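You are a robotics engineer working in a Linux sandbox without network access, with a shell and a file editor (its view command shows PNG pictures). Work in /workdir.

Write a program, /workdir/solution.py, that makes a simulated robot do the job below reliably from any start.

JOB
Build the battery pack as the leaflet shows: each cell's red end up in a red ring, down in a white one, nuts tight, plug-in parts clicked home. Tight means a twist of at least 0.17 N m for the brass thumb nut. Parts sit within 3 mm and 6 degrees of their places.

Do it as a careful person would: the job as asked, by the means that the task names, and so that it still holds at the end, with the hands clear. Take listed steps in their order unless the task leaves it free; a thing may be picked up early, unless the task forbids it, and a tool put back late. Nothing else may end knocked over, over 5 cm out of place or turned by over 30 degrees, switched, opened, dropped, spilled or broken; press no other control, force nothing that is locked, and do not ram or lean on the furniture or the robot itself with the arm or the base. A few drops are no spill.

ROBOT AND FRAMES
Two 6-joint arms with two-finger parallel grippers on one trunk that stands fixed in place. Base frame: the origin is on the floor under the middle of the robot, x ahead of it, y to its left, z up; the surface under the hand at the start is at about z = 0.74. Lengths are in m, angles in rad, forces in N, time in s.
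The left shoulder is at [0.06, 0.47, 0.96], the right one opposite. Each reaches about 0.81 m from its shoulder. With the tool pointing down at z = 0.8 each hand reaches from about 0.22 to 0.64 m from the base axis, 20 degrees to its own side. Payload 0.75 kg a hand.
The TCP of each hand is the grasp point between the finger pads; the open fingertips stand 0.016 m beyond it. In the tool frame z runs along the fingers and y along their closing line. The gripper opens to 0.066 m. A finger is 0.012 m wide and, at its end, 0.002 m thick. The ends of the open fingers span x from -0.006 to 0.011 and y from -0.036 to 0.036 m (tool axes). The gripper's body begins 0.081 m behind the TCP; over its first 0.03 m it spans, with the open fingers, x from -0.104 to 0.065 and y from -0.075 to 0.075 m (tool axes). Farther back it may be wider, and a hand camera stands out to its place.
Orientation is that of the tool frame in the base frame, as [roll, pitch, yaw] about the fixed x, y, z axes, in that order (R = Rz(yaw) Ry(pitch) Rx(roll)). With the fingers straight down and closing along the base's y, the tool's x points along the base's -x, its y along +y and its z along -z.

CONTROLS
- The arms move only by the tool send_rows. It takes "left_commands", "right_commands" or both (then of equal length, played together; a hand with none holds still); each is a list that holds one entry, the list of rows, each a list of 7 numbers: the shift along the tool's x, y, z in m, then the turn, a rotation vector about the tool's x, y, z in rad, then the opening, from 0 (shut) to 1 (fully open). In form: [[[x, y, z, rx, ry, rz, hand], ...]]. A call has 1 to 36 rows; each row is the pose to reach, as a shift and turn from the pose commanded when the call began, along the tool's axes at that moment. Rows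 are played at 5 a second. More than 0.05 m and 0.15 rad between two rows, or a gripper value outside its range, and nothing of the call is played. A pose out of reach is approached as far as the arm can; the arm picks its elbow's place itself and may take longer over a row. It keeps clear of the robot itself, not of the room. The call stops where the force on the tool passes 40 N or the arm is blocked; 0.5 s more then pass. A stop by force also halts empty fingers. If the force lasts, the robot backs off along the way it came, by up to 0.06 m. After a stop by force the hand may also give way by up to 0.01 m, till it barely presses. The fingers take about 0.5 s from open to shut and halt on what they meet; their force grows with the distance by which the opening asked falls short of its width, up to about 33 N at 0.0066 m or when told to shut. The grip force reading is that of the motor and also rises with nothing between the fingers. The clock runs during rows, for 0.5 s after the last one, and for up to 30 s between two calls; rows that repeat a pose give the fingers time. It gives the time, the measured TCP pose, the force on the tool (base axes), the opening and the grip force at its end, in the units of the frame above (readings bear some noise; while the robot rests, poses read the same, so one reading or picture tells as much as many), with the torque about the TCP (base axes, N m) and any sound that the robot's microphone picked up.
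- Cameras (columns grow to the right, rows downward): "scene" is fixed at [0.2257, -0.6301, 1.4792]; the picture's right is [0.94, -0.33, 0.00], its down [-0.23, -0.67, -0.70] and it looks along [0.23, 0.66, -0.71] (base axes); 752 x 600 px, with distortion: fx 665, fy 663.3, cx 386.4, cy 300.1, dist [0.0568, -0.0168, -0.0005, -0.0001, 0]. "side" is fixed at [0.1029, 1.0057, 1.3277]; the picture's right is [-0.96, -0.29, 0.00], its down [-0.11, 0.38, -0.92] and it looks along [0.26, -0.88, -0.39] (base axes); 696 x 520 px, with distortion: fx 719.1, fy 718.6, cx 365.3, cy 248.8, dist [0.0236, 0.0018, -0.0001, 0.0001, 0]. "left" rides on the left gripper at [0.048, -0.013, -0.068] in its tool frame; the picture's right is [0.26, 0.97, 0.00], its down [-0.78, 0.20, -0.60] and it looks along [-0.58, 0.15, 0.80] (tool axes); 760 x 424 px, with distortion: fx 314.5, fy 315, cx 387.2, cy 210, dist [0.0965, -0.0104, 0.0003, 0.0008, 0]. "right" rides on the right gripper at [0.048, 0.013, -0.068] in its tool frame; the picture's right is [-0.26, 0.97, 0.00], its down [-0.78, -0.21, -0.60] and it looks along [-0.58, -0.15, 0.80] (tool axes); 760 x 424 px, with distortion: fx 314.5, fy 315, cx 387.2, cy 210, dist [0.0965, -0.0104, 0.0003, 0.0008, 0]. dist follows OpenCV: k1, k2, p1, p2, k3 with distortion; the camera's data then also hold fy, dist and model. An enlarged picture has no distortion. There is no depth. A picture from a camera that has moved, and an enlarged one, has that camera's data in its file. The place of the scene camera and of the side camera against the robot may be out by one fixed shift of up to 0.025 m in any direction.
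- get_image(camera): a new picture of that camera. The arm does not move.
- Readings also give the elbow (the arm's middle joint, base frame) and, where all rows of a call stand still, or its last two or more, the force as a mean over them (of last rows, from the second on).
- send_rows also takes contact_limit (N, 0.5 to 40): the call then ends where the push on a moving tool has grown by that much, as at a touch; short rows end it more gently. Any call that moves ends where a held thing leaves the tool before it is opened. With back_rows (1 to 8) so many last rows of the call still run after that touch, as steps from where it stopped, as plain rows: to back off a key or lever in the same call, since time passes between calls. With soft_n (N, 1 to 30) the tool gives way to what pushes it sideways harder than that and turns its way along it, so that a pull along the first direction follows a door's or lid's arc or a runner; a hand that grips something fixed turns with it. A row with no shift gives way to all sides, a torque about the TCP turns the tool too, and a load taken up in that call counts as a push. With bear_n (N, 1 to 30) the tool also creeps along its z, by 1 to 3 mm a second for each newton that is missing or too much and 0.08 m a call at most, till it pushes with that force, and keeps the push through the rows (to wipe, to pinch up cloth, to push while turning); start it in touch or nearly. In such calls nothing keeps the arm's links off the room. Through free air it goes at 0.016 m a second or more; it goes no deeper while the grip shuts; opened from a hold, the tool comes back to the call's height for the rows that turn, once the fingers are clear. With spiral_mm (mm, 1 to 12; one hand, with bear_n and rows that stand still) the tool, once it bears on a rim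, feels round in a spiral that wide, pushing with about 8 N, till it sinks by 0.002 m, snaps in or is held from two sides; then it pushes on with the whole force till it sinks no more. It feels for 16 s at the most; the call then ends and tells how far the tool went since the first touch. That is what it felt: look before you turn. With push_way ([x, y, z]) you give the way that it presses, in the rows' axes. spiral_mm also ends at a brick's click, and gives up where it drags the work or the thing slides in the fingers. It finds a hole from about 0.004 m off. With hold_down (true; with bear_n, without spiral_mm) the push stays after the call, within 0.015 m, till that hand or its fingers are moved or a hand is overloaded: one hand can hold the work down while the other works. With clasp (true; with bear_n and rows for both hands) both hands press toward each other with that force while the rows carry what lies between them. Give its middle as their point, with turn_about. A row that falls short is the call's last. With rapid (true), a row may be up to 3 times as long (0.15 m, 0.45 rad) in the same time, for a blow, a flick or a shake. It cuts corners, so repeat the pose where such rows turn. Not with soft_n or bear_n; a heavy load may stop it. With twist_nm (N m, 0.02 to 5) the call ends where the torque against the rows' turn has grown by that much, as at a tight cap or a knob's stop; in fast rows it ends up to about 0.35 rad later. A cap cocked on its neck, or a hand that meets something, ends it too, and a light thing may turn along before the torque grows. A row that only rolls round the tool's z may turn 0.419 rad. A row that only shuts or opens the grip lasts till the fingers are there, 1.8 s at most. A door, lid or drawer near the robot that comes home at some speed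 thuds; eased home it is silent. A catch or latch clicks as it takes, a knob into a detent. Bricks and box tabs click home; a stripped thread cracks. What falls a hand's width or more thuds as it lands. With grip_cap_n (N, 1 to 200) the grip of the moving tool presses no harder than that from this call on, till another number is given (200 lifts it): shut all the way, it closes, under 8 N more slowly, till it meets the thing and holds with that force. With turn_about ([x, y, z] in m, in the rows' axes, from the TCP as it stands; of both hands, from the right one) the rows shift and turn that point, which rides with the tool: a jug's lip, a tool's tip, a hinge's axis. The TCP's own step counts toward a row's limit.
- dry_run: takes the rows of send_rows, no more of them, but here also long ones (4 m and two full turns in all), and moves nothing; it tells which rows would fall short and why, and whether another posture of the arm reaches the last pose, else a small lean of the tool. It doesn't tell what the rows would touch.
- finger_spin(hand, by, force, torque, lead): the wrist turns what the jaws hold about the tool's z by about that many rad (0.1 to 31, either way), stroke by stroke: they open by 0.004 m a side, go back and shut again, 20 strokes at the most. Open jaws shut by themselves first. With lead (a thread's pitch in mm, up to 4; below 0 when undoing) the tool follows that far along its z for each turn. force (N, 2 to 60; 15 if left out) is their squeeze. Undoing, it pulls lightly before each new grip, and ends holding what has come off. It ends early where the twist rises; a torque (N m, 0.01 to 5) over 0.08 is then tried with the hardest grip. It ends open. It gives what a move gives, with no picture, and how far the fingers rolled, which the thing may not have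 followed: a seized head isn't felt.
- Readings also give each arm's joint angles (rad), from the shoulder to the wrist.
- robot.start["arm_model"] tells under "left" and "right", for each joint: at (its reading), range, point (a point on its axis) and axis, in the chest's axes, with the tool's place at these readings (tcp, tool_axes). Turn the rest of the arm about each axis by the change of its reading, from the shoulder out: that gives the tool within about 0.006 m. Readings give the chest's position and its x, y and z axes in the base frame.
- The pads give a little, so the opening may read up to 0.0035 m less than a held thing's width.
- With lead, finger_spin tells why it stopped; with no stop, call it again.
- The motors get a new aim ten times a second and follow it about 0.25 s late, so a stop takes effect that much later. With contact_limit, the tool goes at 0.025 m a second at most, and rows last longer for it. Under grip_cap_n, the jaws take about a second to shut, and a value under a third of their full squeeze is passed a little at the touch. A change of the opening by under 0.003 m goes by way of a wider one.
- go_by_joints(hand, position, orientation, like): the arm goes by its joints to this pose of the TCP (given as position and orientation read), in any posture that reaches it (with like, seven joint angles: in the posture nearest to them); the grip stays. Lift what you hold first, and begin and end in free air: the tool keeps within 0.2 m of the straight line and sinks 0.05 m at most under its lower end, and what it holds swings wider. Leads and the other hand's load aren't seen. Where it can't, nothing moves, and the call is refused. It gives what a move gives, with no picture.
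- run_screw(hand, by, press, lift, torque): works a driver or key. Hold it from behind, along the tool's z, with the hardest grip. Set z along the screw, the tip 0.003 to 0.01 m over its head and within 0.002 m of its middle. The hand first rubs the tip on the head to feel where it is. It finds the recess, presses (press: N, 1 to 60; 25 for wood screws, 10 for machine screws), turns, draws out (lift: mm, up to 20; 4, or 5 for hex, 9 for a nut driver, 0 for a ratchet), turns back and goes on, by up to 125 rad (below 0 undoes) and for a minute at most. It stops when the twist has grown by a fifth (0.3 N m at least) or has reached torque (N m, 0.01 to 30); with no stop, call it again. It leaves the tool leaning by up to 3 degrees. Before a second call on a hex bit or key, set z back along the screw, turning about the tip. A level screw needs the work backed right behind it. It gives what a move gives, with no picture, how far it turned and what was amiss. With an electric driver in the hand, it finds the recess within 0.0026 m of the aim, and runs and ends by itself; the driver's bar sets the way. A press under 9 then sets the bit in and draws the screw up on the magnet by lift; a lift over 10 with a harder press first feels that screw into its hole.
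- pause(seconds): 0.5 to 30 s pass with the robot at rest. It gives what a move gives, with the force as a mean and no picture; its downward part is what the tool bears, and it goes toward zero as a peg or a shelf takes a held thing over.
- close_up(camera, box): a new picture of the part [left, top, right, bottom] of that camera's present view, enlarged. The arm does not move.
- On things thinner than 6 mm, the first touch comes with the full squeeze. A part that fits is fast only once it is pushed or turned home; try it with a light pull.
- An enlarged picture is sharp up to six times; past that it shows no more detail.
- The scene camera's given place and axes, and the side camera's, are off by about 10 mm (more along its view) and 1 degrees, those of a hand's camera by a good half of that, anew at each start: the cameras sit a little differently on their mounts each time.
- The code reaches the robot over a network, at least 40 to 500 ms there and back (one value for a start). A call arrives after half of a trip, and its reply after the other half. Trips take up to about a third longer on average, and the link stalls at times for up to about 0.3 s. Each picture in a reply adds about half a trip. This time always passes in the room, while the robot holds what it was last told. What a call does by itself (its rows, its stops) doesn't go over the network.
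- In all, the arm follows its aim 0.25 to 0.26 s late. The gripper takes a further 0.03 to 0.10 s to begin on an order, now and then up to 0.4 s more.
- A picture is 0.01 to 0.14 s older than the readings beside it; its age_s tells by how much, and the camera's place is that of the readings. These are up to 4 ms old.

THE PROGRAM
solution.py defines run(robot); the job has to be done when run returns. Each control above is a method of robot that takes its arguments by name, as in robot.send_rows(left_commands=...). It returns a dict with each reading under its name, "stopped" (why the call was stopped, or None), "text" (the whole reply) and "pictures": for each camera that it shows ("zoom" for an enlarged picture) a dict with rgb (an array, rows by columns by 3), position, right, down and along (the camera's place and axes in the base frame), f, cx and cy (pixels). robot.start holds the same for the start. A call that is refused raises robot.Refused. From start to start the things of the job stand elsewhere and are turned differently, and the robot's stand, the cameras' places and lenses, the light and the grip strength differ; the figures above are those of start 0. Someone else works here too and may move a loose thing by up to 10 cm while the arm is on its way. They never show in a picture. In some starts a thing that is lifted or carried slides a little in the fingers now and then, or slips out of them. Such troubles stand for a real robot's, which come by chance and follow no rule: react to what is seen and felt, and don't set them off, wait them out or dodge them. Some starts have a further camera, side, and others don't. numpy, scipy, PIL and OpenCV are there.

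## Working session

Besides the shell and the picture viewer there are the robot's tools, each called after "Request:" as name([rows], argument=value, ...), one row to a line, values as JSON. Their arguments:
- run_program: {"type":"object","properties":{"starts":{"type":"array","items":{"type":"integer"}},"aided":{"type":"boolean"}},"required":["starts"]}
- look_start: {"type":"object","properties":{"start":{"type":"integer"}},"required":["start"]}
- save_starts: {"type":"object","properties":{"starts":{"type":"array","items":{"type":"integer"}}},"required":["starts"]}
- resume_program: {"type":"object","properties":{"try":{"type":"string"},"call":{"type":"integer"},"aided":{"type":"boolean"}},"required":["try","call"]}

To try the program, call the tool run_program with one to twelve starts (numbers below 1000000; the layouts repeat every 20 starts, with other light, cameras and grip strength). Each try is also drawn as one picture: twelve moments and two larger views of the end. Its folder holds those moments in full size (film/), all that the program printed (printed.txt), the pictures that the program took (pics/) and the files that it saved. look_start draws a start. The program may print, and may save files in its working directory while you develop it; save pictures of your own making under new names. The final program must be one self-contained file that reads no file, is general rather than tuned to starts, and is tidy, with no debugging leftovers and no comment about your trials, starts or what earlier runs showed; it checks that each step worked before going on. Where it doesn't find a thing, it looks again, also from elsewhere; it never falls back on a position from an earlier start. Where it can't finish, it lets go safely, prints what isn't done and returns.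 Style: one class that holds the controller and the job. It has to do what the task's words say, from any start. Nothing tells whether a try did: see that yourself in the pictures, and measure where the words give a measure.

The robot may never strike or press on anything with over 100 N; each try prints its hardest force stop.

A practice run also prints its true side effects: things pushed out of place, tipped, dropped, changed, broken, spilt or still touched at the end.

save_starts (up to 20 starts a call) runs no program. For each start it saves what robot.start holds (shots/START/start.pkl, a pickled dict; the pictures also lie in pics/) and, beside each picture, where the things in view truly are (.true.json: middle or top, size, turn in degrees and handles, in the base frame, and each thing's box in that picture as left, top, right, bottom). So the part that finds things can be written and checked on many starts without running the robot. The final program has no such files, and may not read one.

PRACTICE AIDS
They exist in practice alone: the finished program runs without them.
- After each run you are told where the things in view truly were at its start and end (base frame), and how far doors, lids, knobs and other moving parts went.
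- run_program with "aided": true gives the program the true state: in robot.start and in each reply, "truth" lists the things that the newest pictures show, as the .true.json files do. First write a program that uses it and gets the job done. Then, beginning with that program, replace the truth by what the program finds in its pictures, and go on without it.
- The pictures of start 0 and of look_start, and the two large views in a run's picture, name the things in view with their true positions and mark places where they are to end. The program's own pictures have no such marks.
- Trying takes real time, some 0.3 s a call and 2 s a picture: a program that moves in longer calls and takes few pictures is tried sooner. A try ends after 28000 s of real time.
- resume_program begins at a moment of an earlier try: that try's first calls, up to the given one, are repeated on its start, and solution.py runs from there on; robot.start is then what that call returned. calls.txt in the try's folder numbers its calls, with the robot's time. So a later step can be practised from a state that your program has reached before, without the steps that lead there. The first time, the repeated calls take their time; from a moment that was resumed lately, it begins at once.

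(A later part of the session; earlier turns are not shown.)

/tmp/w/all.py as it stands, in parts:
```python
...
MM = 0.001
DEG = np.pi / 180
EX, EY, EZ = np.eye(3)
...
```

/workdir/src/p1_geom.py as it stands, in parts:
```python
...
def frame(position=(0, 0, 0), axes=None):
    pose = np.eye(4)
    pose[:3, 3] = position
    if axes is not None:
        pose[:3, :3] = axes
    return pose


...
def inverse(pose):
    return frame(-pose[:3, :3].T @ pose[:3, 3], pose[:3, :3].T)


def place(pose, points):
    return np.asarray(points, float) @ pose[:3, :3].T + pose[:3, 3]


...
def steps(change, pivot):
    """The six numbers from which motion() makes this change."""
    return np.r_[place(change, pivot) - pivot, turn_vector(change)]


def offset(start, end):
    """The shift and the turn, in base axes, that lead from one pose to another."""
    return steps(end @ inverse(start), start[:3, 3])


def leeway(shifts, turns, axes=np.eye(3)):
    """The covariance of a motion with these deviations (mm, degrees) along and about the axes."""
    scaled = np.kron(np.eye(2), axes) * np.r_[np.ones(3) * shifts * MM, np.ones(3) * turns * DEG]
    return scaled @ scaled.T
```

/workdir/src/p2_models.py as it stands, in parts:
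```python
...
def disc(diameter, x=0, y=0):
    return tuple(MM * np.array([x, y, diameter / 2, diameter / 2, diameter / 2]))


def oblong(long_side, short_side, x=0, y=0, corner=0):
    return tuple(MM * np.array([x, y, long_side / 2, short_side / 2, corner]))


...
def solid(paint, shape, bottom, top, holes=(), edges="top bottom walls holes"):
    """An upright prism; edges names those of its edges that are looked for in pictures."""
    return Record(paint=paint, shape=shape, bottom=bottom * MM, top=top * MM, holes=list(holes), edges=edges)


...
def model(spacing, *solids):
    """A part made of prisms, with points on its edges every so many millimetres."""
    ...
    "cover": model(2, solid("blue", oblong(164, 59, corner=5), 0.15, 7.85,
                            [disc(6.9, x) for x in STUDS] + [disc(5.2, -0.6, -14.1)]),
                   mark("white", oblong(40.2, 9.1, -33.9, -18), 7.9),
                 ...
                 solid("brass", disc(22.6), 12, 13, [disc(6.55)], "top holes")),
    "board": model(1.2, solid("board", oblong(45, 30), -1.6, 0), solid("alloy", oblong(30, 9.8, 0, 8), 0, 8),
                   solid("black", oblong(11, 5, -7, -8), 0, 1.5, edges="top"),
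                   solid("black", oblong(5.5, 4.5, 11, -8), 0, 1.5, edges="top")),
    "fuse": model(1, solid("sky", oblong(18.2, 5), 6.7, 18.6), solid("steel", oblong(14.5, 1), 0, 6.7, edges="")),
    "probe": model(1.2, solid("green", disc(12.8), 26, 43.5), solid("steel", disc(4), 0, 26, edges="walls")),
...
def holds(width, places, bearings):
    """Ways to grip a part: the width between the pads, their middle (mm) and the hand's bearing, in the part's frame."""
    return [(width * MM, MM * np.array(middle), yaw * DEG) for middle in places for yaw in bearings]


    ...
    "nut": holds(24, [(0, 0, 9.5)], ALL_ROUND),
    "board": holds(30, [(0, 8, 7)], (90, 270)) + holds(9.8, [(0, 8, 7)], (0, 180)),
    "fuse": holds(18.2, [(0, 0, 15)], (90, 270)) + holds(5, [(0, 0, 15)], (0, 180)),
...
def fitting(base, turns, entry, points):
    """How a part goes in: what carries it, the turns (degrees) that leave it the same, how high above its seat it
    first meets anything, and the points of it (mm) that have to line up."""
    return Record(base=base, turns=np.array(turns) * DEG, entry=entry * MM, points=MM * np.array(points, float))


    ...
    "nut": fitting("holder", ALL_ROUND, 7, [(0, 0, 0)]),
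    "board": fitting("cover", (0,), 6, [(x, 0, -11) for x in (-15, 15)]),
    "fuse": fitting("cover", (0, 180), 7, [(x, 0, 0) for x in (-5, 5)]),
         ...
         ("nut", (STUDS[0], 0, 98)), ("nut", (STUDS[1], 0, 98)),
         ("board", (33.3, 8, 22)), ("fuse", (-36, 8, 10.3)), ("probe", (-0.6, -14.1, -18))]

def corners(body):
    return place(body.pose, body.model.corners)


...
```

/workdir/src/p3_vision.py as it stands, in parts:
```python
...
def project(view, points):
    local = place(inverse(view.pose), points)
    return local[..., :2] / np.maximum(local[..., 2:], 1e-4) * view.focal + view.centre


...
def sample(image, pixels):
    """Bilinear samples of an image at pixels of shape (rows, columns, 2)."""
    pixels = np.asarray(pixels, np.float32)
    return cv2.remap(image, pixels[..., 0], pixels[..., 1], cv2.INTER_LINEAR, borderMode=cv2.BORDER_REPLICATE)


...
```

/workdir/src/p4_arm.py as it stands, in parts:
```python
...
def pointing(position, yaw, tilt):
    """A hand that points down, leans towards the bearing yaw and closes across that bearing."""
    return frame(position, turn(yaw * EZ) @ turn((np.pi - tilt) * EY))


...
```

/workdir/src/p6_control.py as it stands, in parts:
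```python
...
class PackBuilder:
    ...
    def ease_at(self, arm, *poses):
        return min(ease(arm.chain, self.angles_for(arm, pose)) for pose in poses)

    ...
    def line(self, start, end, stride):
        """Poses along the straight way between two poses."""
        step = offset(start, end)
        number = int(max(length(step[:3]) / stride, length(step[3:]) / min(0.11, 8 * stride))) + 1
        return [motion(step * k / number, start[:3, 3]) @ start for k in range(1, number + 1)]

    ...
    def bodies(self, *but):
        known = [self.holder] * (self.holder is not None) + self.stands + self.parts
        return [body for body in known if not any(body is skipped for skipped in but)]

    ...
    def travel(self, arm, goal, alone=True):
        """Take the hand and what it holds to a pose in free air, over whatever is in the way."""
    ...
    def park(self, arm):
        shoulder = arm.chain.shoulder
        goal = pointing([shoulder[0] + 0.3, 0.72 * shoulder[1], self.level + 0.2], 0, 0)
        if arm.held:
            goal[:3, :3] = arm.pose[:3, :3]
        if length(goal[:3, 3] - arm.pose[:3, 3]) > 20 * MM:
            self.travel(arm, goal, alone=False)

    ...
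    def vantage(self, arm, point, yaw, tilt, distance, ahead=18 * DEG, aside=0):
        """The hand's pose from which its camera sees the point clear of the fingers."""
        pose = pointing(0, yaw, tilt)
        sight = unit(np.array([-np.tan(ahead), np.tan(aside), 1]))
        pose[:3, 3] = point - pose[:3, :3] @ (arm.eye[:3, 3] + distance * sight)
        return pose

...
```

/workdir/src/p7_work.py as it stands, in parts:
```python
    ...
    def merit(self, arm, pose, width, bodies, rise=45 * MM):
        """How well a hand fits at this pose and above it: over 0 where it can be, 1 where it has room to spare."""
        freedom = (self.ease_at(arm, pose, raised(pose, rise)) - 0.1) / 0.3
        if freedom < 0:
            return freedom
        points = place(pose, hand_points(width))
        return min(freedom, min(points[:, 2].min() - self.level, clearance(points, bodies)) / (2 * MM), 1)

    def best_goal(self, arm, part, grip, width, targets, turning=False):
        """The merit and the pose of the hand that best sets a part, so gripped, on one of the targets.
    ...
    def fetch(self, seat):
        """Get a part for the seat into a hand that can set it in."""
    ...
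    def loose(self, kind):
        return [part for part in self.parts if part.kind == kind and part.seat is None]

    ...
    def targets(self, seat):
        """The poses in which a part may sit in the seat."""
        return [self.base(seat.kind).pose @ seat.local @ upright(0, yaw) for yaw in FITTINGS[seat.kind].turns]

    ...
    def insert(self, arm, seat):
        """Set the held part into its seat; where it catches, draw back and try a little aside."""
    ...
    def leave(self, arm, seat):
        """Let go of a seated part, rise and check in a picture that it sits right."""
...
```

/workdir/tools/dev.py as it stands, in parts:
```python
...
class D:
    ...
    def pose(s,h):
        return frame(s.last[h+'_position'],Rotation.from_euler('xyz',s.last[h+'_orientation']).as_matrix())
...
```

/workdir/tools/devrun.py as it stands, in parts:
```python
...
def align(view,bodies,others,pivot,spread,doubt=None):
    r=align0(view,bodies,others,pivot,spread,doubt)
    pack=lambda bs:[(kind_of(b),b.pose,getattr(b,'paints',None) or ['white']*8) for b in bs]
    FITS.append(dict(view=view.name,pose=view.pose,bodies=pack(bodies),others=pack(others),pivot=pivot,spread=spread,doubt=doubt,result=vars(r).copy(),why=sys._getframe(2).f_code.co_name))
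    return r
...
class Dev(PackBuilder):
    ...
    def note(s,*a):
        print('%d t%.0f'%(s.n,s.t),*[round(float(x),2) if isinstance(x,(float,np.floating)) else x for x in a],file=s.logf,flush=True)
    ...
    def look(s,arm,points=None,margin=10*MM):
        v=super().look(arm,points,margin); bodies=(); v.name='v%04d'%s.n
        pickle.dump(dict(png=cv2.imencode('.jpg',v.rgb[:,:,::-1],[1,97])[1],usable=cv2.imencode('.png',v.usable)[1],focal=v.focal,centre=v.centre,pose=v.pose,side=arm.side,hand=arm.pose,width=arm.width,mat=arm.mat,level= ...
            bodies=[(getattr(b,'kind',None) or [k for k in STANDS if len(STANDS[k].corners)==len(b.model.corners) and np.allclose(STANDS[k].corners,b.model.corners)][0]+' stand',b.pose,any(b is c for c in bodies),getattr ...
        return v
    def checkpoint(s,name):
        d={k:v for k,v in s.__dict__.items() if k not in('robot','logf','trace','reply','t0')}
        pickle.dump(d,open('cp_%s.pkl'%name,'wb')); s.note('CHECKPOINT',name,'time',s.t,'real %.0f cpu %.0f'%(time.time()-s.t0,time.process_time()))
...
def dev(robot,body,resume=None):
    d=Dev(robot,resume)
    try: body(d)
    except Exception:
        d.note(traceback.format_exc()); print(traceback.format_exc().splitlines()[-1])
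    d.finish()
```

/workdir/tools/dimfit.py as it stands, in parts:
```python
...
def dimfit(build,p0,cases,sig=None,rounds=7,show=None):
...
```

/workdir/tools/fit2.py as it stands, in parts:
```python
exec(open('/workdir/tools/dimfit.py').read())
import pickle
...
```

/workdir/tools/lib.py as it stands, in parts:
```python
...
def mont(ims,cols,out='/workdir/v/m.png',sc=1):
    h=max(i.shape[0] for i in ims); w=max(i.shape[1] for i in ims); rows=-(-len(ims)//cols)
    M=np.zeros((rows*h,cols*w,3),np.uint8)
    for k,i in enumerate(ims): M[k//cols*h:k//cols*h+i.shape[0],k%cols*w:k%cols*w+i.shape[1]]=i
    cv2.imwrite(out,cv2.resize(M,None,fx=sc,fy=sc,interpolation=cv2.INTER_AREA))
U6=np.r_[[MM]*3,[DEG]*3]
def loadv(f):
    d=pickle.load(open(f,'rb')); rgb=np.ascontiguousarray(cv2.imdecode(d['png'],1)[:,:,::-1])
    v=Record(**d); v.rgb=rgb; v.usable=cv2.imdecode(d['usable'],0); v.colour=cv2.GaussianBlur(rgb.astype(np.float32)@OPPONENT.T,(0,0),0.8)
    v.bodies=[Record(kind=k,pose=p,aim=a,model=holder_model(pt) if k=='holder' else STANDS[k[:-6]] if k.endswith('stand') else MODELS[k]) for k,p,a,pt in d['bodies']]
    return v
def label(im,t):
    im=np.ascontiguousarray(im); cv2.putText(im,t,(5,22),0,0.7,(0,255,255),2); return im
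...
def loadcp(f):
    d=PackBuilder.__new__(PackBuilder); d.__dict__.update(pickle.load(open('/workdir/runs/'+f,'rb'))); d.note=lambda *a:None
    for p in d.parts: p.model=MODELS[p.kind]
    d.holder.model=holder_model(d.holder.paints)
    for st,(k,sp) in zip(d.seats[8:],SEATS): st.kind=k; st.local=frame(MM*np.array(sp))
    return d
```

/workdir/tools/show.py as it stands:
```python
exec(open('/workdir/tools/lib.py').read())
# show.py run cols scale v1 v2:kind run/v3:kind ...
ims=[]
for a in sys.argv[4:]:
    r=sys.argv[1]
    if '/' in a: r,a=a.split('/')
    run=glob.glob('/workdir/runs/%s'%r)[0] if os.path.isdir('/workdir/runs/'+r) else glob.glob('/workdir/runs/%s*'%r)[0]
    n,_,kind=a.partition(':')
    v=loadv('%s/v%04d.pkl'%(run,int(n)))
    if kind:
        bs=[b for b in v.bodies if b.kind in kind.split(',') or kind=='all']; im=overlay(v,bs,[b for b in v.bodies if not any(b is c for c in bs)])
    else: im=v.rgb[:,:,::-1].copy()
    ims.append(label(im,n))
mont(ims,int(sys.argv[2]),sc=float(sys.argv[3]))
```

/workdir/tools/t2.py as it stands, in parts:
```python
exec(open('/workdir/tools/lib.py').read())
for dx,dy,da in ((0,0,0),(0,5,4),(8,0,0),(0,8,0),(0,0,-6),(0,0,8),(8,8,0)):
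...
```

View /workdir/v/m.png

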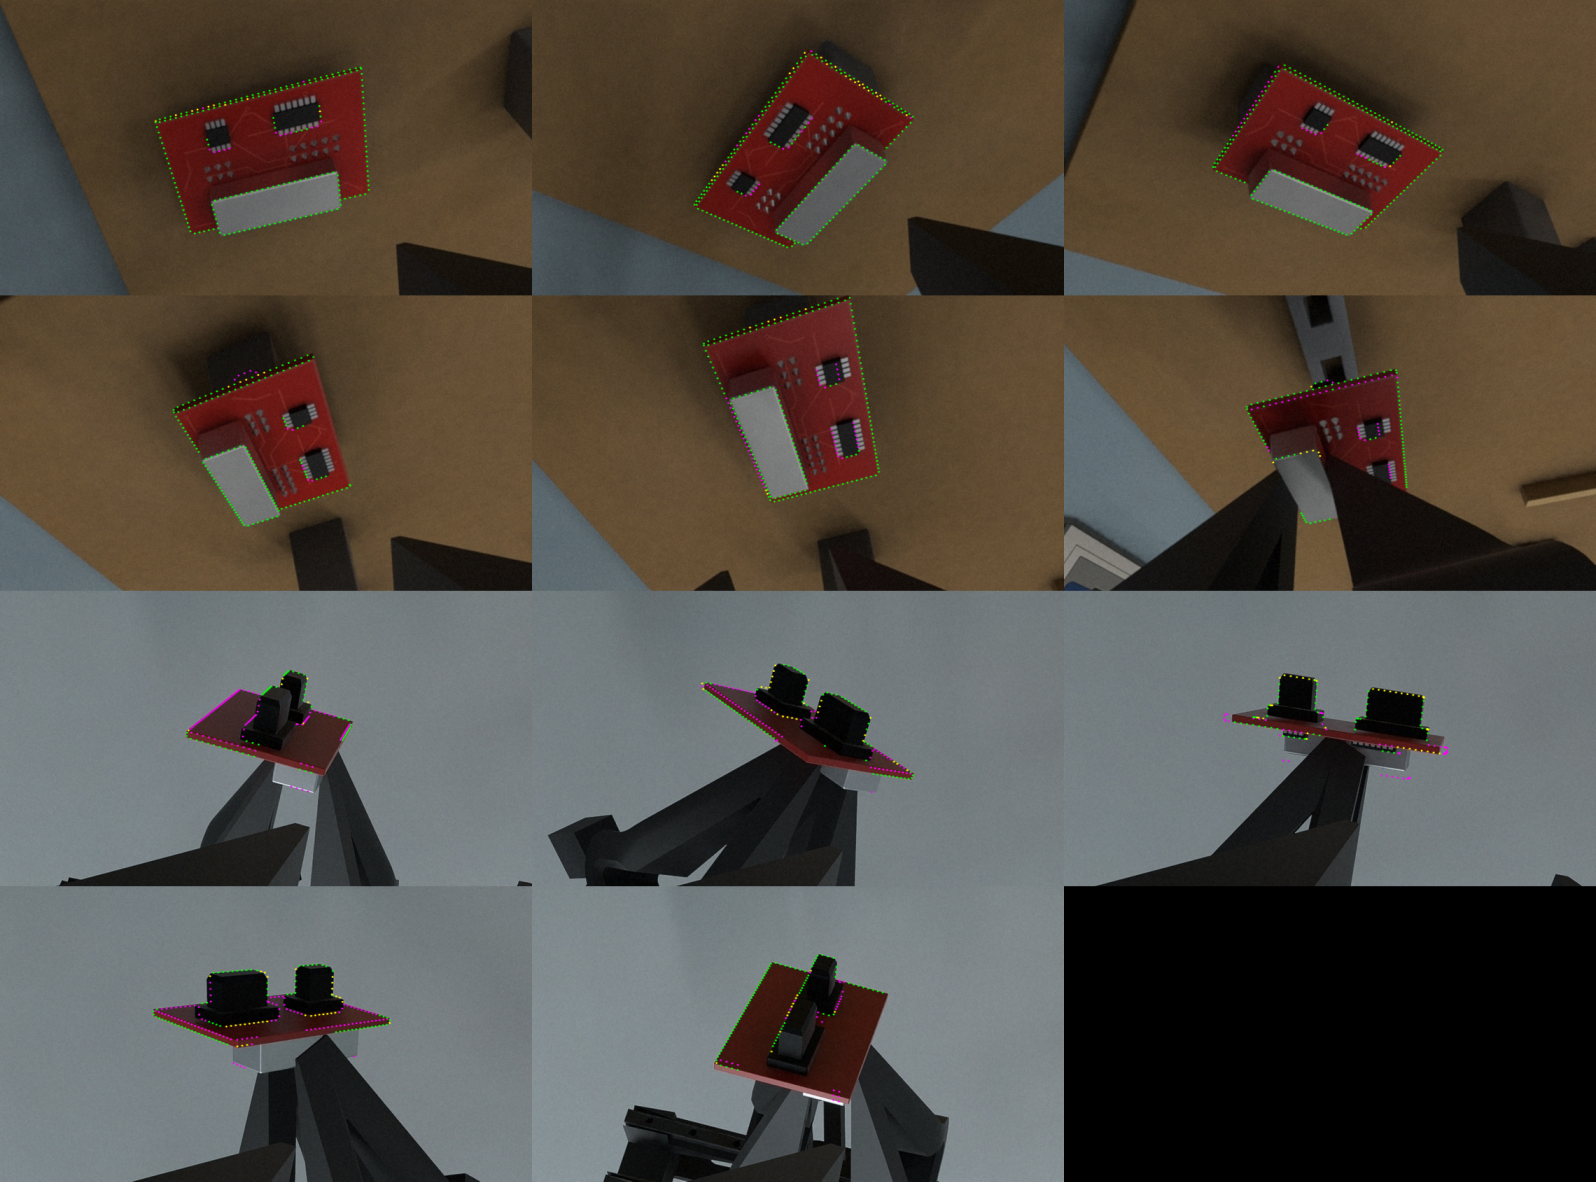

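```bash
cd /workdir; cat > tools/t.py <<'E'
exec(open('/workdir/tools/lib.py').read()); exec(open('/workdir/tools/dimfit.py').read())
def build(L=46,W=30,t=1.6,sl=29.9,sw=9.85,sx=0,sy=8,sh=7,p1x=-10.5,p1l=12.4,p2x=11.5,p2l=7.4,pw=4.7,py=0,pb=-11,b1=15.6,b2=10.6,bw=8.4,bb=-4.3):
    return model(1.25, solid("board", oblong(L, W), -t, 0), solid("alloy", oblong(sl, sw, sx, sy), 0, sh,edges="top"),
                   solid("black", oblong(p1l, pw, p1x, py), pb+1.5, bb,edges="walls"),solid("black", oblong(p2l, pw, p2x, py), pb+1.5, bb,edges="walls"),
                   solid("black", oblong(p1l-2, pw-2, p1x, py), pb, bb,edges="bottom"),solid("black", oblong(p2l-2, pw-2, p2x, py), pb, bb,edges="bottom"),
                   solid("black", oblong(b1, bw, p1x, py), bb, -t),solid("black", oblong(b2, bw, p2x, py), bb, -t))
cases=[]
COLOURS['mat']=(125,130,135); PAINT_COLOURS0=PAINT_COLOURS.copy()
m=build()
PAINT_COLOURS[:2]=np.array([[125,130,135]]*2)@OPPONENT.T
for n in (565,567,569,571,573):
    v=loadv('runs/027_start4/v%04d.pkl'%n)
    b=[b for b in v.bodies if b.kind=='board'][0]; b.model=m
    T=b.pose
    for k in range(3):
        r=align(v,[b],[],b.pose[:3,3],leeway(4,3),(6*MM,0*DEG*EZ) if k==0 else None); b.pose=r.change@b.pose
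    print(n,r.share,offset(T,b.pose)/U6)
    cases.append((v,b.pose,leeway(3,3),[]))
import inspect
p0={k:v.default for k,v in inspect.signature(build).parameters.items()}
p0={k:v+.013 for k,v in p0.items()}
dimfit(build,p0,cases,sig=dict(L=.01,W=.05),show=(3,.7),rounds=9)
PAINT_COLOURS[:]=PAINT_COLOURS0
import shutil; shutil.copy('v/m.png','v/m1.png')
ims=[]
for n,(x0,x1,y0,y1,z) in ((542,(12,54,0,16,17)),(544,(12,54,0,16,17)),(552,(12,54,0,16,17)),(546,(-57,-15,0,16,17)),(548,(-57,-15,0,16,17)),(550,(-57,-15,0,16,17)),(550,(-21,21,-22,-6,7.9)),(552,(-21,21,-22,-6,7.9)),(546,(-21,21,-22,-6,7.9)),(544,(-21,21,-22,-6,7.9))):
    v=loadv('runs/027_start4/v%04d.pkl'%n)
    b=[b for b in v.bodies if b.kind=='cover'][0]
    for k in range(2):
        r=align(v,[b],[c for c in v.bodies if c is not b],b.pose[:3,3],leeway(2,.5),(4*MM,0*EZ)); b.pose=r.change@b.pose
    S=19
    X,Y=np.meshgrid(np.arange(x0,x1,1/S),np.arange(y1,y0,-1/S))
    im=sample(v.rgb,project(v,place(b.pose,MM*np.dstack([X,Y,X*0+z]))))[:,:,::-1]
    im=np.uint8(np.clip(im*(3.5 if z>10 else 1.6),0,255)).copy()
    for x in range(x0,x1):
        cv2.line(im,((x-x0)*S,0),((x-x0)*S,14 if x%5==0 else 6),(0,255,255))
        if x%5==0: cv2.putText(im,str(x),((x-x0)*S-10,30),0,.45,(0,255,255))
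    for y in range(y0,y1):
        cv2.line(im,(0,(y1-y)*S),(14 if y%2==0 else 6,(y1-y)*S),(0,255,255))
        if y%2==0: cv2.putText(im,str(y),(16,(y1-y)*S+4),0,.45,(0,255,255))
    ims.append(im); print(n,r.share)
mont(ims,2)
E
python3 tools/t.py
```

```text
565 0.31402899355657754 [-0.09 -0.12  0.8  -1.49 -0.03  0.44]
567 0.41465637806187994 [ 0.89  0.86  0.39 -0.88  1.29 -1.19]
569 0.3769218842974671 [ 0.99 -2.26  0.78 -0.03  1.96 -0.1 ]
571 0.41760199058044517 [ 0.14  1.19  0.37 -1.55 -1.33  0.67]
573 0.594187460702603 [ 0.33 -3.01  0.4  -3.48  0.07 -0.7 ]
L=46.01(0.01), W=29.99(0.05), t=1.49(0.05), sl=29.91(1.50), sw=9.86(1.50), sx=0.01(1.50), sy=8.01(1.50), sh=7.01(1.50), p1x=-11.00(0.06), p1l=12.62(0.10), p2x=12.06(0.08), p2l=7.45(0.10), pw=5.29(0.08), py=-0.00(0.05), pb=-11.20(0.05), b1=16.55(0.21), b2=11.57(0.20), bw=8.66(0.15), bb=-3.96(0.08)
shares [0.35 0.43 0.42 0.41 0.61]
[-0.25 -3.18  0.44 -0.07  0.02 -0.11]
[-0.37 -2.67  0.32 -0.28  0.08  1.12]
[ 0.   -0.39 -0.05  0.35  0.11  0.24]
[-0.47 -2.61  0.26  0.05 -0.03 -0.65]
[-0.61 -2.39  0.17  0.59  0.03  0.32]
542 0.7811578711445754
544 0.6316039507042922
552 0.6385001533453754
546 0.7092006755835094
548 0.8459270349552893
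550 0.62833164711938
550 0.62833164711938
552 0.6385001533453754
546 0.7092006755835094
544 0.6316039507042922
```

View /workdir/v/m.png

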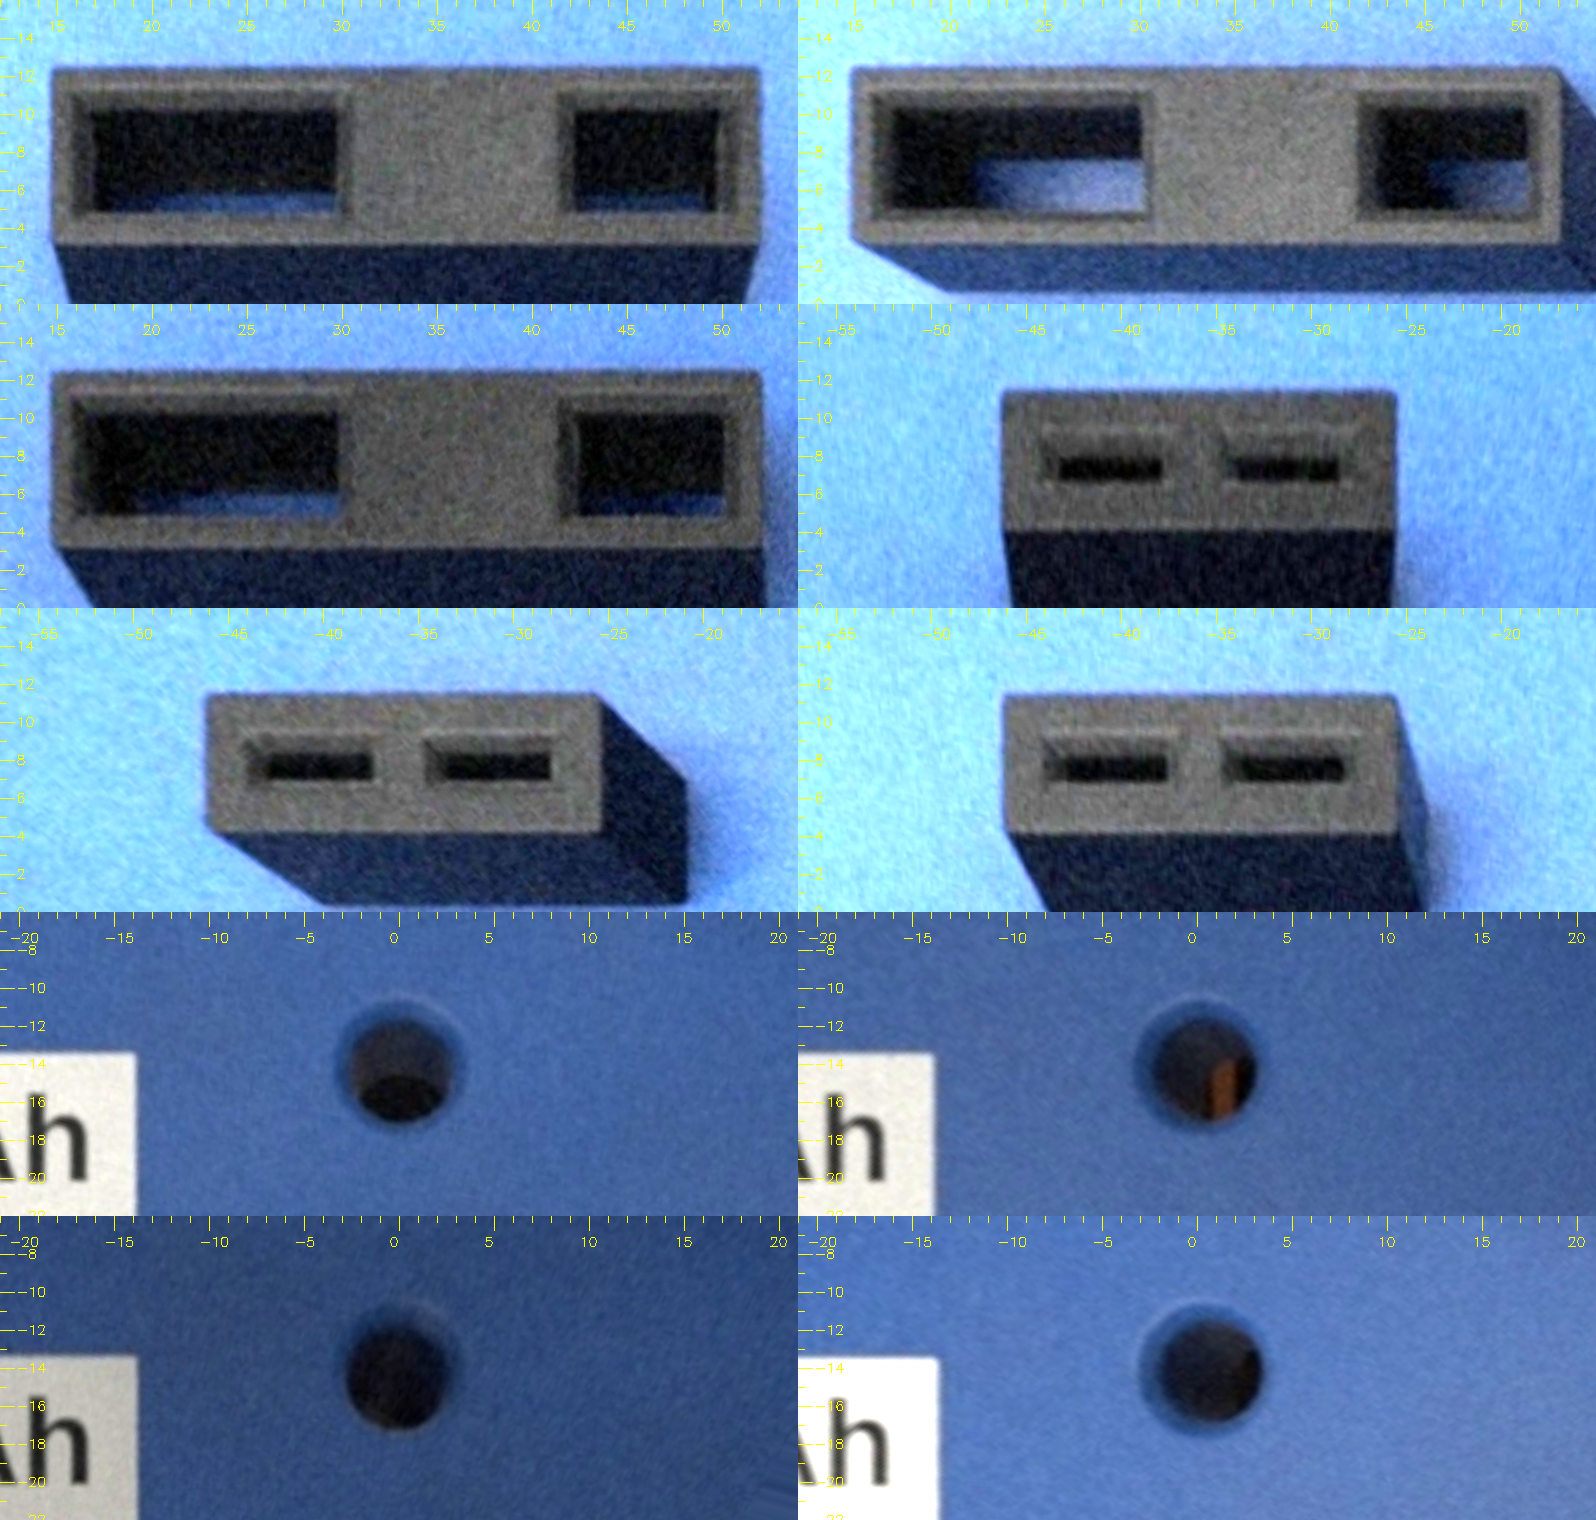

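```bash
cd /workdir; python3 - <<'E'
import re
f='src/p2_models.py'; s=open(f).read()
a=s.index('    "board": model(1.2'); b=s.index('    "fuse": model(1,')
s=s[:a]+'''    "board": model(1.2, solid("board", oblong(46, 30), -1.5, 0), solid("alloy", oblong(29.9, 9.85, 0, 8), 0, 7.05, edges="top"),
                   solid("black", oblong(12.6, 5, -11), -11.2, -1.5, edges=""),
                   solid("black", oblong(7.5, 5, 12), -11.2, -1.5, edges="")),
'''+s[b:]
s=s.replace('disc(5.2, -0.6, -14.1)]','disc(5.6, 0, -14)]').replace('("board", (33.3, 8, 22))','("board", (34, 8, 21))').replace('("probe", (-0.6, -14.1, -18))','("probe", (0, -14, -18))')
s=s.replace('"board": fitting("cover", (0,), 6, [(x, 0, -11) for x in (-15, 15)])','"board": fitting("cover", (0,), 7, [(x, 0, -11) for x in (-11, 12)])')
s=s.replace('holds(30, [(0, 8, 7)], (90, 270)) + holds(9.8, [(0, 8, 7)], (0, 180))','holds(30, [(0, 8, 6.5)], (90, 270)) + holds(10, [(0, 8, 6.5)], (0, 180))')
open(f,'w').write(s)
E
cat > tools/t.py <<'E'
exec(open('/workdir/tools/lib.py').read())
for n in (524,526,528,530,554,562):
    v=loadv('runs/027_start4/v%04d.pkl'%n)
    b=[b for b in v.bodies if b.kind=='board'][0]
    r=align(v,[b],[],b.pose[:3,3],leeway(4,3),(10*MM,4*DEG*EZ)); print(n,round(r.share,2),steps(r.change,b.pose[:3,3])/U6,((r.change@b.pose)[2,3]-v.level)/MM)
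for kind,ns in(('probe',(532,534,536,538,540)),('fuse',(532,534))):
  for n in ns:
    v=loadv('runs/027_start4/v%04d.pkl'%n)
    b=[b for b in v.bodies if b.kind==kind][0]
    r=align(v,[b],[c for c in v.bodies if c is not b],b.pose[:3,3],leeway((4,4,1.5),(.7,.7,8)),(7*MM,4*DEG*EZ)); print(kind,n,round(r.share,2),steps(r.change,b.pose[:3,3])/U6,((r.change@b.pose)[2,3]-v.level)/MM)
E
python3 tools/t.py
cat > solution.py <<'E'
exec(open('/workdir/tools/devrun.py').read())
def show(d,arm,part):
    "let the left camera see the held part from the side"
    c=np.array([.42,-.1,d.level+.2]); first=True
    for yaw,tilt in ((90,35),(45,35),(0,20),(130,40)):
        goal=pointing(c,yaw*DEG,tilt*DEG); d.note('show',yaw,tilt,d.ease_at(arm,goal))
        if d.ease_at(arm,goal)<.1: continue
        d.travel(arm,goal,alone=first)
        if first: d.travel(d.left,d.vantage(d.left,c,-96*DEG,76*DEG,.21),alone=False); first=False
        d.look(d.left,corners(part),15*MM)
    d.park(d.left)
def body(d):
    for k in (14,15,16):
        seat=d.seats[k]; arm=d.fetch(seat); d.checkpoint('held%d'%k)
        if k>14: show(d,arm,arm.held)
        try: d.insert(arm,seat); d.leave(arm,seat)
        except RuntimeError as e:
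            d.note('TROUBLE',e)
            if arm.held: raise
        d.checkpoint('seat%d'%k)
def run(robot): dev(robot,body,'/workdir/runs/018_start4/cp_*.pkl')
E
```

```text
524 0.88 [ 0.96 -1.72  0.19 -0.06  0.12  1.89] 13.88920008367933
526 0.86 [ 1.28 -2.03 -0.11 -0.33 -0.19  1.89] 13.594383838465784
528 0.83 [ 1.27 -1.31  0.16  0.05 -0.1   1.97] 13.861782685904656
530 0.88 [ 0.86 -0.73 -0.04  0.17  0.08  2.05] 13.657970963977917
554 0.62 [ 0.93 -1.28  0.04 -0.06  0.03  1.96] 13.746171456106792
562 0.62 [ 0.72  2.12  0.25 -1.85  0.07  0.18] 51.113299650597966
probe 532 0.28 [ 0.57  0.34  0.5   1.   -0.68  0.05] 2.291165224413527
probe 534 0.47 [ 0.33 -0.21  0.57  0.08 -0.63  0.04] 2.3637674518484086
probe 536 0.46 [-0.07 -0.18  0.39 -0.27 -0.21  0.01] 2.187395013152238
probe 538 0.56 [ 0.43  0.13  0.7   0.64 -0.79  0.03] 2.4944663437816983
probe 540 0.6 [ 0.31  0.78  0.54  1.68 -0.48 -0.04] 2.336466674912052
fuse 532 0.55 [ 0.05 -2.51  1.12  0.78 -0.28 -3.29] 5.240842148577007
fuse 534 0.67 [ 0.95 -1.12 -0.3   0.44 -0.58 -3.4 ] 3.8207687203619667
```

Request:
resume_program(try="018_start4", call=522)

```text
start 4: the program ran to its end; ended at 995 s after 53 calls; force stops 0; side effects: pack fuse is still touched; pack fuse does not stay where it was left; picture: runs/028_start4/film.png
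truly, at the start (base frame, m): teal lithium cell middle [0.375, 0.245, 0.757], turned 90.0 degrees; teal lithium cell middle [0.375, 0.195, 0.757], turned 90.0 degrees; teal lithium cell middle [0.375, 0.145, 0.757], turned 90.0 degrees; teal lithium cell middle [0.375, 0.095, 0.757], turned 90.0 degrees; teal lithium cell middle [0.475, 0.245, 0.757], turned 90.0 degrees; teal lithium cell middle [0.475, 0.195, 0.757], turned 90.0 degrees; teal lithium cell middle [0.475, 0.145, 0.757], turned 90.0 degrees; teal lithium cell middle [0.475, 0.095, 0.757], turned 90.0 degrees; cell spacer grid middle [0.365, -0.272, 0.769], turned -90.0 degrees; copper contact plate middle [0.585, 0.225, 0.756], turned -90.0 degrees; copper contact plate middle [0.585, 0.14, 0.756], turned -90.0 degrees; battery pack cover middle [0.46, -0.272, 0.767], turned -90.0 degrees; brass thumb nut middle [0.555, 0.078, 0.754], turned 90.0 degrees; brass thumb nut middle [0.61, 0.078, 0.754], turned 90.0 degrees; green temperature probe middle [0.57, -0.262, 0.772], turned -90.0 degrees; blue blade fuse middle [0.57, -0.21, 0.761], turned -90.0 degrees
truly, at the end (base frame, m): teal lithium cell middle [0.488, -0.067, 0.791], turned 134.0 degrees; teal lithium cell middle [0.488, -0.033, 0.791], turned 148.0 degrees; teal lithium cell middle [0.488, -0.006, 0.791], turned -44.0 degrees; teal lithium cell middle [0.522, -0.006, 0.791], turned 151.0 degrees; teal lithium cell middle [0.488, -0.093, 0.791], turned 179.0 degrees; cell spacer grid middle [0.505, -0.05, 0.821], turned 90.0 degrees; copper contact plate middle [0.505, -0.08, 0.831], turned 91.0 degrees; copper contact plate middle [0.505, -0.02, 0.831], turned -90.0 degrees; battery pack cover middle [0.505, -0.05, 0.847],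 turned -90.0 degrees; brass thumb nut middle [0.555, 0.078, 0.754], turned 90.0 degrees; brass thumb nut middle [0.61, 0.078, 0.754], turned 90.0 degrees; green temperature probe middle [0.57, -0.262, 0.772], turned -90.0 degrees; blue blade fuse middle [0.512, -0.013, 0.876], turned -89.0 degrees; red protection module middle [0.513, -0.084, 0.857], turned -90.0 degrees; battery pack base middle [0.505, -0.05, 0.801], turned -90.0 degrees; battery pack project board middle [0.48, -0.049, 0.757], turned -90.0 degrees
RuntimeError: the fuse is not seen in the fingers
```

```bash
cd /workdir; cut -c1-170 runs/028_start4/log.txt | grep -v '^  '; N=$(ls runs/028_start4/v*.pkl | sed 's/.*v0*\([0-9]*\).pkl/\1:all/' | tr '\n' ' '); python3 tools/show.py 028 4 0.55 $N
```

```text
522 t906 resumed /workdir/runs/018_start4/cp_seat11.pkl
522 t906 hold board right 0.41 10.0 24.0 180.0 [0.  8.  6.5]
524 t909 fit v0524 board 0.72 158 [ 0.7 -1.3  0.5 -0.1  0.   1.9] [0.  0.1 0.2 0.2 0.2 0.1]
525 t911   step right 23.2 [ 0.3 -0.  18.9 -0.3 -0.1  0.1] [-10.2, -1.0, 2.3]
526 t912   step right 10.42 [ 1.3  2.3  9.9  0.3 -0.1 -0.1] [-5.5, -1.6, 3.5]
527 t914   step right 6.0 [ 1.5  1.   3.8  0.4 -0.2  0.2] [-7.5, -0.7, 2.0]
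528 t915   step right 3.76 [ 1.2  0.2  0.8  0.2 -0.   0. ] [-0.8, 0.2, 4.0]
529 t916 gripped board 9.0
530 t919 CHECKPOINT held14 time 918.6 real 20 cpu 1
532 t922 fit v0532 board 0.73 90 [ 0.9  1.3 -0.3  0.4 -0.4 -0.3] [0.  0.1 0.1 0.2 0.3 0.1]
532 t922 grip [2.2 8.  2.4] [-23.3   0.4 -52.3]
532 t922 pack v0532 0.81 120 [0.3 1.1 0.  0.1 0.2 0. ] [0.1 0.2 0.1 0.1 0.2 0. ]
532 t922 base v0532 0.81 120 [ 0.  0. -0.  0.  0.  0.] [0.  0.2 0.1 0.1 0.1 0. ]
533 t925   step right 10.0 [0.2 0.3 3.9 0.2 0.2 0.2] [-9.7, -6.6, 0.4]
534 t926   step right 3.86 [ 1.7  0.9 -1.   0.2  0.1 -0.2] [0.4, 0.7, 2.8]
535 t926 fit v0535 board 0.72 87 [-0.  -0.   0.   0.   0.2  0.1] [0.  0.1 0.1 0.2 0.2 0.1]
535 t926 grip [2.2 8.1 2.4] [-23.3   0.2 -52.4]
535 t926 pack v0535 0.91 127 [ 0.1 -0.6 -0.1  0.   0.   0. ] [0.1 0.2 0.1 0.1 0.2 0. ]
535 t926 base v0535 0.91 127 [ 0. -0.  0.  0.  0. -0.] [0.  0.2 0.1 0.1 0.1 0. ]
536 t929   step right 6.15 [-0.1  0.1  3.   0.   0.6 -0.2] [2.2, 0.7, 3.1]
537 t930   step right 2.5 [-1.  -0.6 -0.1 -0.3  0.9  0.1] [-8.9, -6.2, 0.8]
537 t930 entry
538 t931   step right 2.5 [ 0.6  0.4  2.7 -0.1  0.4  0.2] [-1.7, -1.0, 3.7]
539 t932   step right 2.5 [ 0.5  1.   2.2 -0.1  0.3  0.2] [-1.8, -1.0, 4.7]
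540 t934   step right 2.2 [0.9 1.8 0.2 0.1 0.2 0. ] [5.9, 2.9, 8.6]
540 t934 entered
541 t935   step right 3.95 [1.2 2.  6.  0.3 0.1 0. ] [8.0, 5.2, 10.1]
542 t936 REPLY send_rows None | ['heard: snap']
542 t936   step right 3.28 [0.7 1.2 3.1 0.1 0.1 0.1] [1.5, 2.5, 8.3]
543 t937   step right 2.5 [ 0.2  0.6  2.6 -0.   0.   0.3] [-8.5, -3.3, 6.8]
544 t939   step right 2.5 [ 0.9  1.2  2.3  0.2 -0.1  0. ] [-3.9, -1.8, 10.5]
545 t940   step right 2.35 [ 1.   1.3  2.3  0.3 -0.2 -0. ] [7.1, 4.2, 13.9]
546 t941   step right 2.32 [ 0.4  0.8  2.3  0.2 -0.1  0.1] [-6.5, -2.5, 12.5]
547 t942   step right 2.34 [ 0.7  1.1  2.2  0.3 -0.2  0.1] [2.4, 3.1, 16.2]
548 t943   step right 2.22 [ 0.9  1.1  2.1  0.3 -0.2 -0. ] [-1.3, -1.2, 15.2]
549 t943 fit v0549 board 0.58 70 [-0.  -1.5  0.6  1.4  0.8 -0.2] [0.1 0.1 0.1 0.2 0.3 0.1]
549 t943 grip [3.1 8.2 1.2] [-22.   -0.5 -52.9]
549 t943 pack v0549 0.94 118 [ 0.2 -0.7 -0.2  0.2 -0.  -0.1] [0.1 0.3 0.1 0.1 0.3 0. ]
549 t943 base v0549 0.94 118 [-0. -0. -0.  0. -0.  0.] [0.  0.2 0.1 0.1 0.1 0. ]
549 t943 pressed [ 0.1 -0.6  0.3]
552 t949 pack v0552 0.95 147 [-0.2 -0.   0.5  0.  -0.   0.1] [0.1 0.3 0.1 0.2 0.3 0. ]
552 t949 base v0552 0.95 147 [ 0. -0. -0.  0. -0.  0.] [0.  0.2 0.1 0.1 0.1 0. ]
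552 t949 fit v0552 board 0.88 174 [ 0.   0.4  0.1 -0.1 -0.1 -0. ] [0.  0.1 0.2 0.2 0.3 0.1]
552 t949 CHECKPOINT seat14 time 948.9 real 120 cpu 8
552 t949 hold fuse right 0.01 5.0 36.0 0.0 [ 0.  0. 15.]
554 t954 fit v0554 fuse 0.55 47 [ 0.  -2.5  1.4  0.5 -0.3 -3.8] [0.2 0.7 0.5 0.4 0.6 0.3]
555 t956   step right 23.18 [-2.1  0.6 16.5 -0.2  0.2  0.1] [3.6, 0.8, 1.9]
556 t957   step right 9.06 [ 0.6  1.6 10.9  0.3 -0.2  0.1] [-9.2, -3.1, 4.2]
557 t958   step right 6.0 [ 0.8  0.7  5.6  0.2 -0.1  0. ] [-9.9, -2.7, 2.5]
558 t959   step right 5.59 [ 1.5  0.1 -0.7  0.  -0.3 -0.1] [-5.2, -2.6, 3.7]
559 t961 gripped fuse 4.3
560 t963 CHECKPOINT held15 time 962.8 real 139 cpu 8
560 t963 show 90 35 0.59
563 t971 show 45 35 0.2
565 t974 show 0 20 0.8
567 t977 show 130 40 0.59
572 t992 fit v0572 fuse 0.59 12 [ 0.6  0.8 -0.6  1.2 -0.4 -1.1] [0.3 1.5 0.7 1.7 1.1 0.8]
572 t992 grip [7.9 0.7 7.6] [-32.6   0.2 -47.1]
572 t992 pack v0572 0.86 131 [ 0.   0.4  0.1 -0.   0.2  0. ] [0.  0.2 0.1 0.1 0.2 0.1]
572 t992 base v0572 0.86 127 [ 0. -0.  0. -0.  0. -0.] [0.  0.1 0.1 0.1 0.1 0.1]
573 t993   step right 10.0 [-1.   0.1  5.4 -0.4  0.1  0.1] [-13.2, -10.0, -0.7]
574 t995   step right 5.43 [-1.3  1.1  0.5  0.1  0.1  0.4] [0.2, 0.9, 3.3]
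575 t995 fit v0575 fuse 0.33 6 [ -0.2   1.9   1.5 -11.3  -0.9   0.9] [0.3 1.7 0.6 1.8 1.4 1.4]
575 t995 TROUBLE the fuse is not seen in the fingers
575 t995 Traceback (most recent call last):
RuntimeError: the fuse is not seen in the fingers

575 t995 CHECKPOINT end time 994.6 real 189 cpu 10
```

View /workdir/v/m.png

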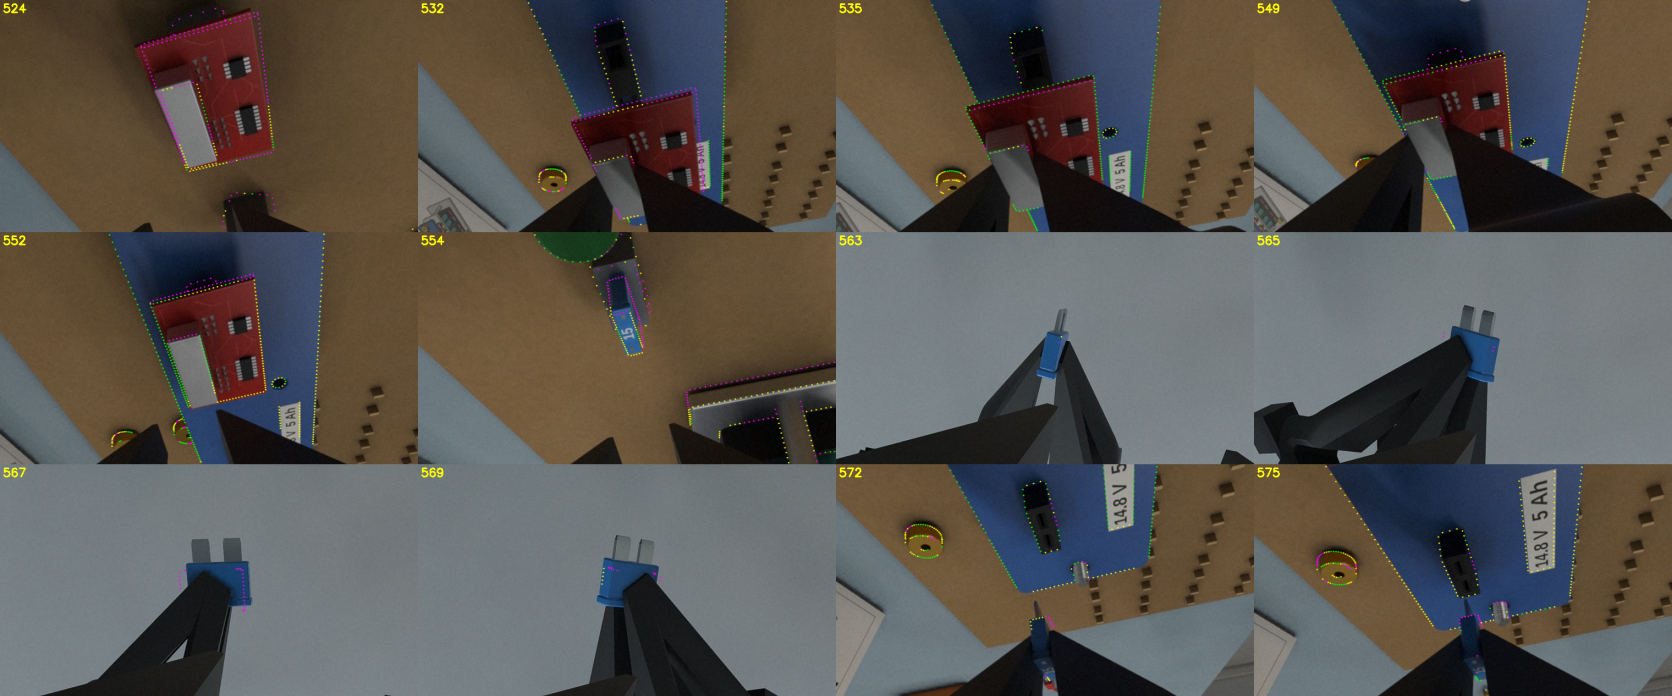

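```bash
cd /workdir; cat > tools/t.py <<'E'
exec(open('/workdir/tools/lib.py').read())
ims=[]
for n in (554,563,565,567,569,572,575):
    v=loadv('runs/028_start4/v%04d.pkl'%n)
    b=[b for b in v.bodies if b.kind=='fuse'][0]
    c=project(v,place(b.pose,9*MM*EZ)).astype(int)
    im=cv2.getRectSubPix(v.rgb[:,:,::-1].copy(),(200,200),tuple(map(float,c)))
    ims.append(label(np.uint8(np.clip(cv2.resize(im,None,fx=2.1,fy=2.1,interpolation=cv2.INTER_CUBIC)*1.5,0,255)),str(n)))
v=loadv('runs/027_start4/v0534.pkl'); b=[b for b in v.bodies if b.kind=='fuse'][0]
im=cv2.getRectSubPix(v.rgb[:,:,::-1].copy(),(200,200),(660,100)); ims.append(np.uint8(np.clip(cv2.resize(im,None,fx=2.1,fy=2.1,interpolation=cv2.INTER_CUBIC)*1.5,0,255)))
mont(ims,4)
d=loadcp('028_start4/cp_seat14.pkl'); part=d.loose('fuse')[0]; seat=d.seats[15]
for arm in d.arms:
  for width,middle,yaw in HOLDS['fuse']:
    out=[]
    for tilt in range(0,61,6):
        hand=pointing(middle,yaw,tilt*DEG)@frame(PAD*EZ); grip=inverse(hand)
        out.append('%5.2f/%5.2f'%(d.merit(arm,part.pose@hand,width+10*MM,d.bodies(part)),d.best_goal(arm,part,grip,width,d.targets(seat))[0]))
    print(arm.side,width/MM,round(yaw/DEG),*out)
E
python3 tools/t.py
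```

```text
left 18.2 90 -1.32/-1.36 -1.32/-1.36 -1.32/-1.36 -1.32/-1.36 -1.32/-1.36 -1.32/-1.36 -1.32/-0.63 -1.32/ 0.15 -1.32/ 0.46 -1.32/ 0.49 -1.32/ 0.48
left 18.2 270 -1.32/-1.36 -1.32/-1.36 -1.32/-1.36 -1.32/-1.36 -1.32/-1.36 -1.32/-1.36 -1.32/-0.63 -1.32/ 0.15 -1.32/ 0.46 -1.32/ 0.49 -1.32/ 0.48
left 5.0 0 -1.32/-1.36 -1.32/-1.36 -1.32/-1.36 -1.32/-1.36 -1.32/-1.36 -1.32/-1.37 -1.32/-0.13 -1.32/ 0.49 -1.32/ 0.60 -1.32/ 0.63 -1.32/ 0.62
left 5.0 180 -1.32/-1.36 -1.32/-1.36 -1.32/-1.36 -1.32/-1.36 -1.32/-1.36 -1.32/-1.37 -1.32/-0.13 -1.32/ 0.49 -1.32/ 0.60 -1.32/ 0.63 -1.32/ 0.62
right 18.2 90  0.49/-1.39  0.13/-1.39 -1.36/-1.40 -1.36/-1.40 -1.36/-0.48 -1.36/ 0.31 -1.36/ 0.76 -1.36/ 0.83 -1.36/ 0.82 -1.36/ 0.84 -1.36/ 0.84
right 18.2 270  0.37/-1.39  0.67/-1.39  0.89/-1.40  0.91/-1.40  0.41/-0.48 -0.01/ 0.31 -0.31/ 0.76 -0.39/ 0.83 -0.24/ 0.82 -0.77/ 0.84 -1.33/ 0.84
right 5.0 0  0.08/-1.39  0.54/-1.40  0.63/-1.40  0.69/-1.40  0.71/-0.41  0.71/ 0.36  0.67/ 0.78  0.61/ 0.87  0.53/ 0.88  0.42/ 0.90 -1.03/ 0.04
right 5.0 180  0.46/-1.39  0.30/-1.40 -0.21/-1.40 -0.21/-1.40 -1.36/-0.41 -1.36/ 0.36 -1.36/ 0.78 -1.36/ 0.87 -1.36/ 0.88 -1.36/ 0.90 -1.36/ 0.04
```

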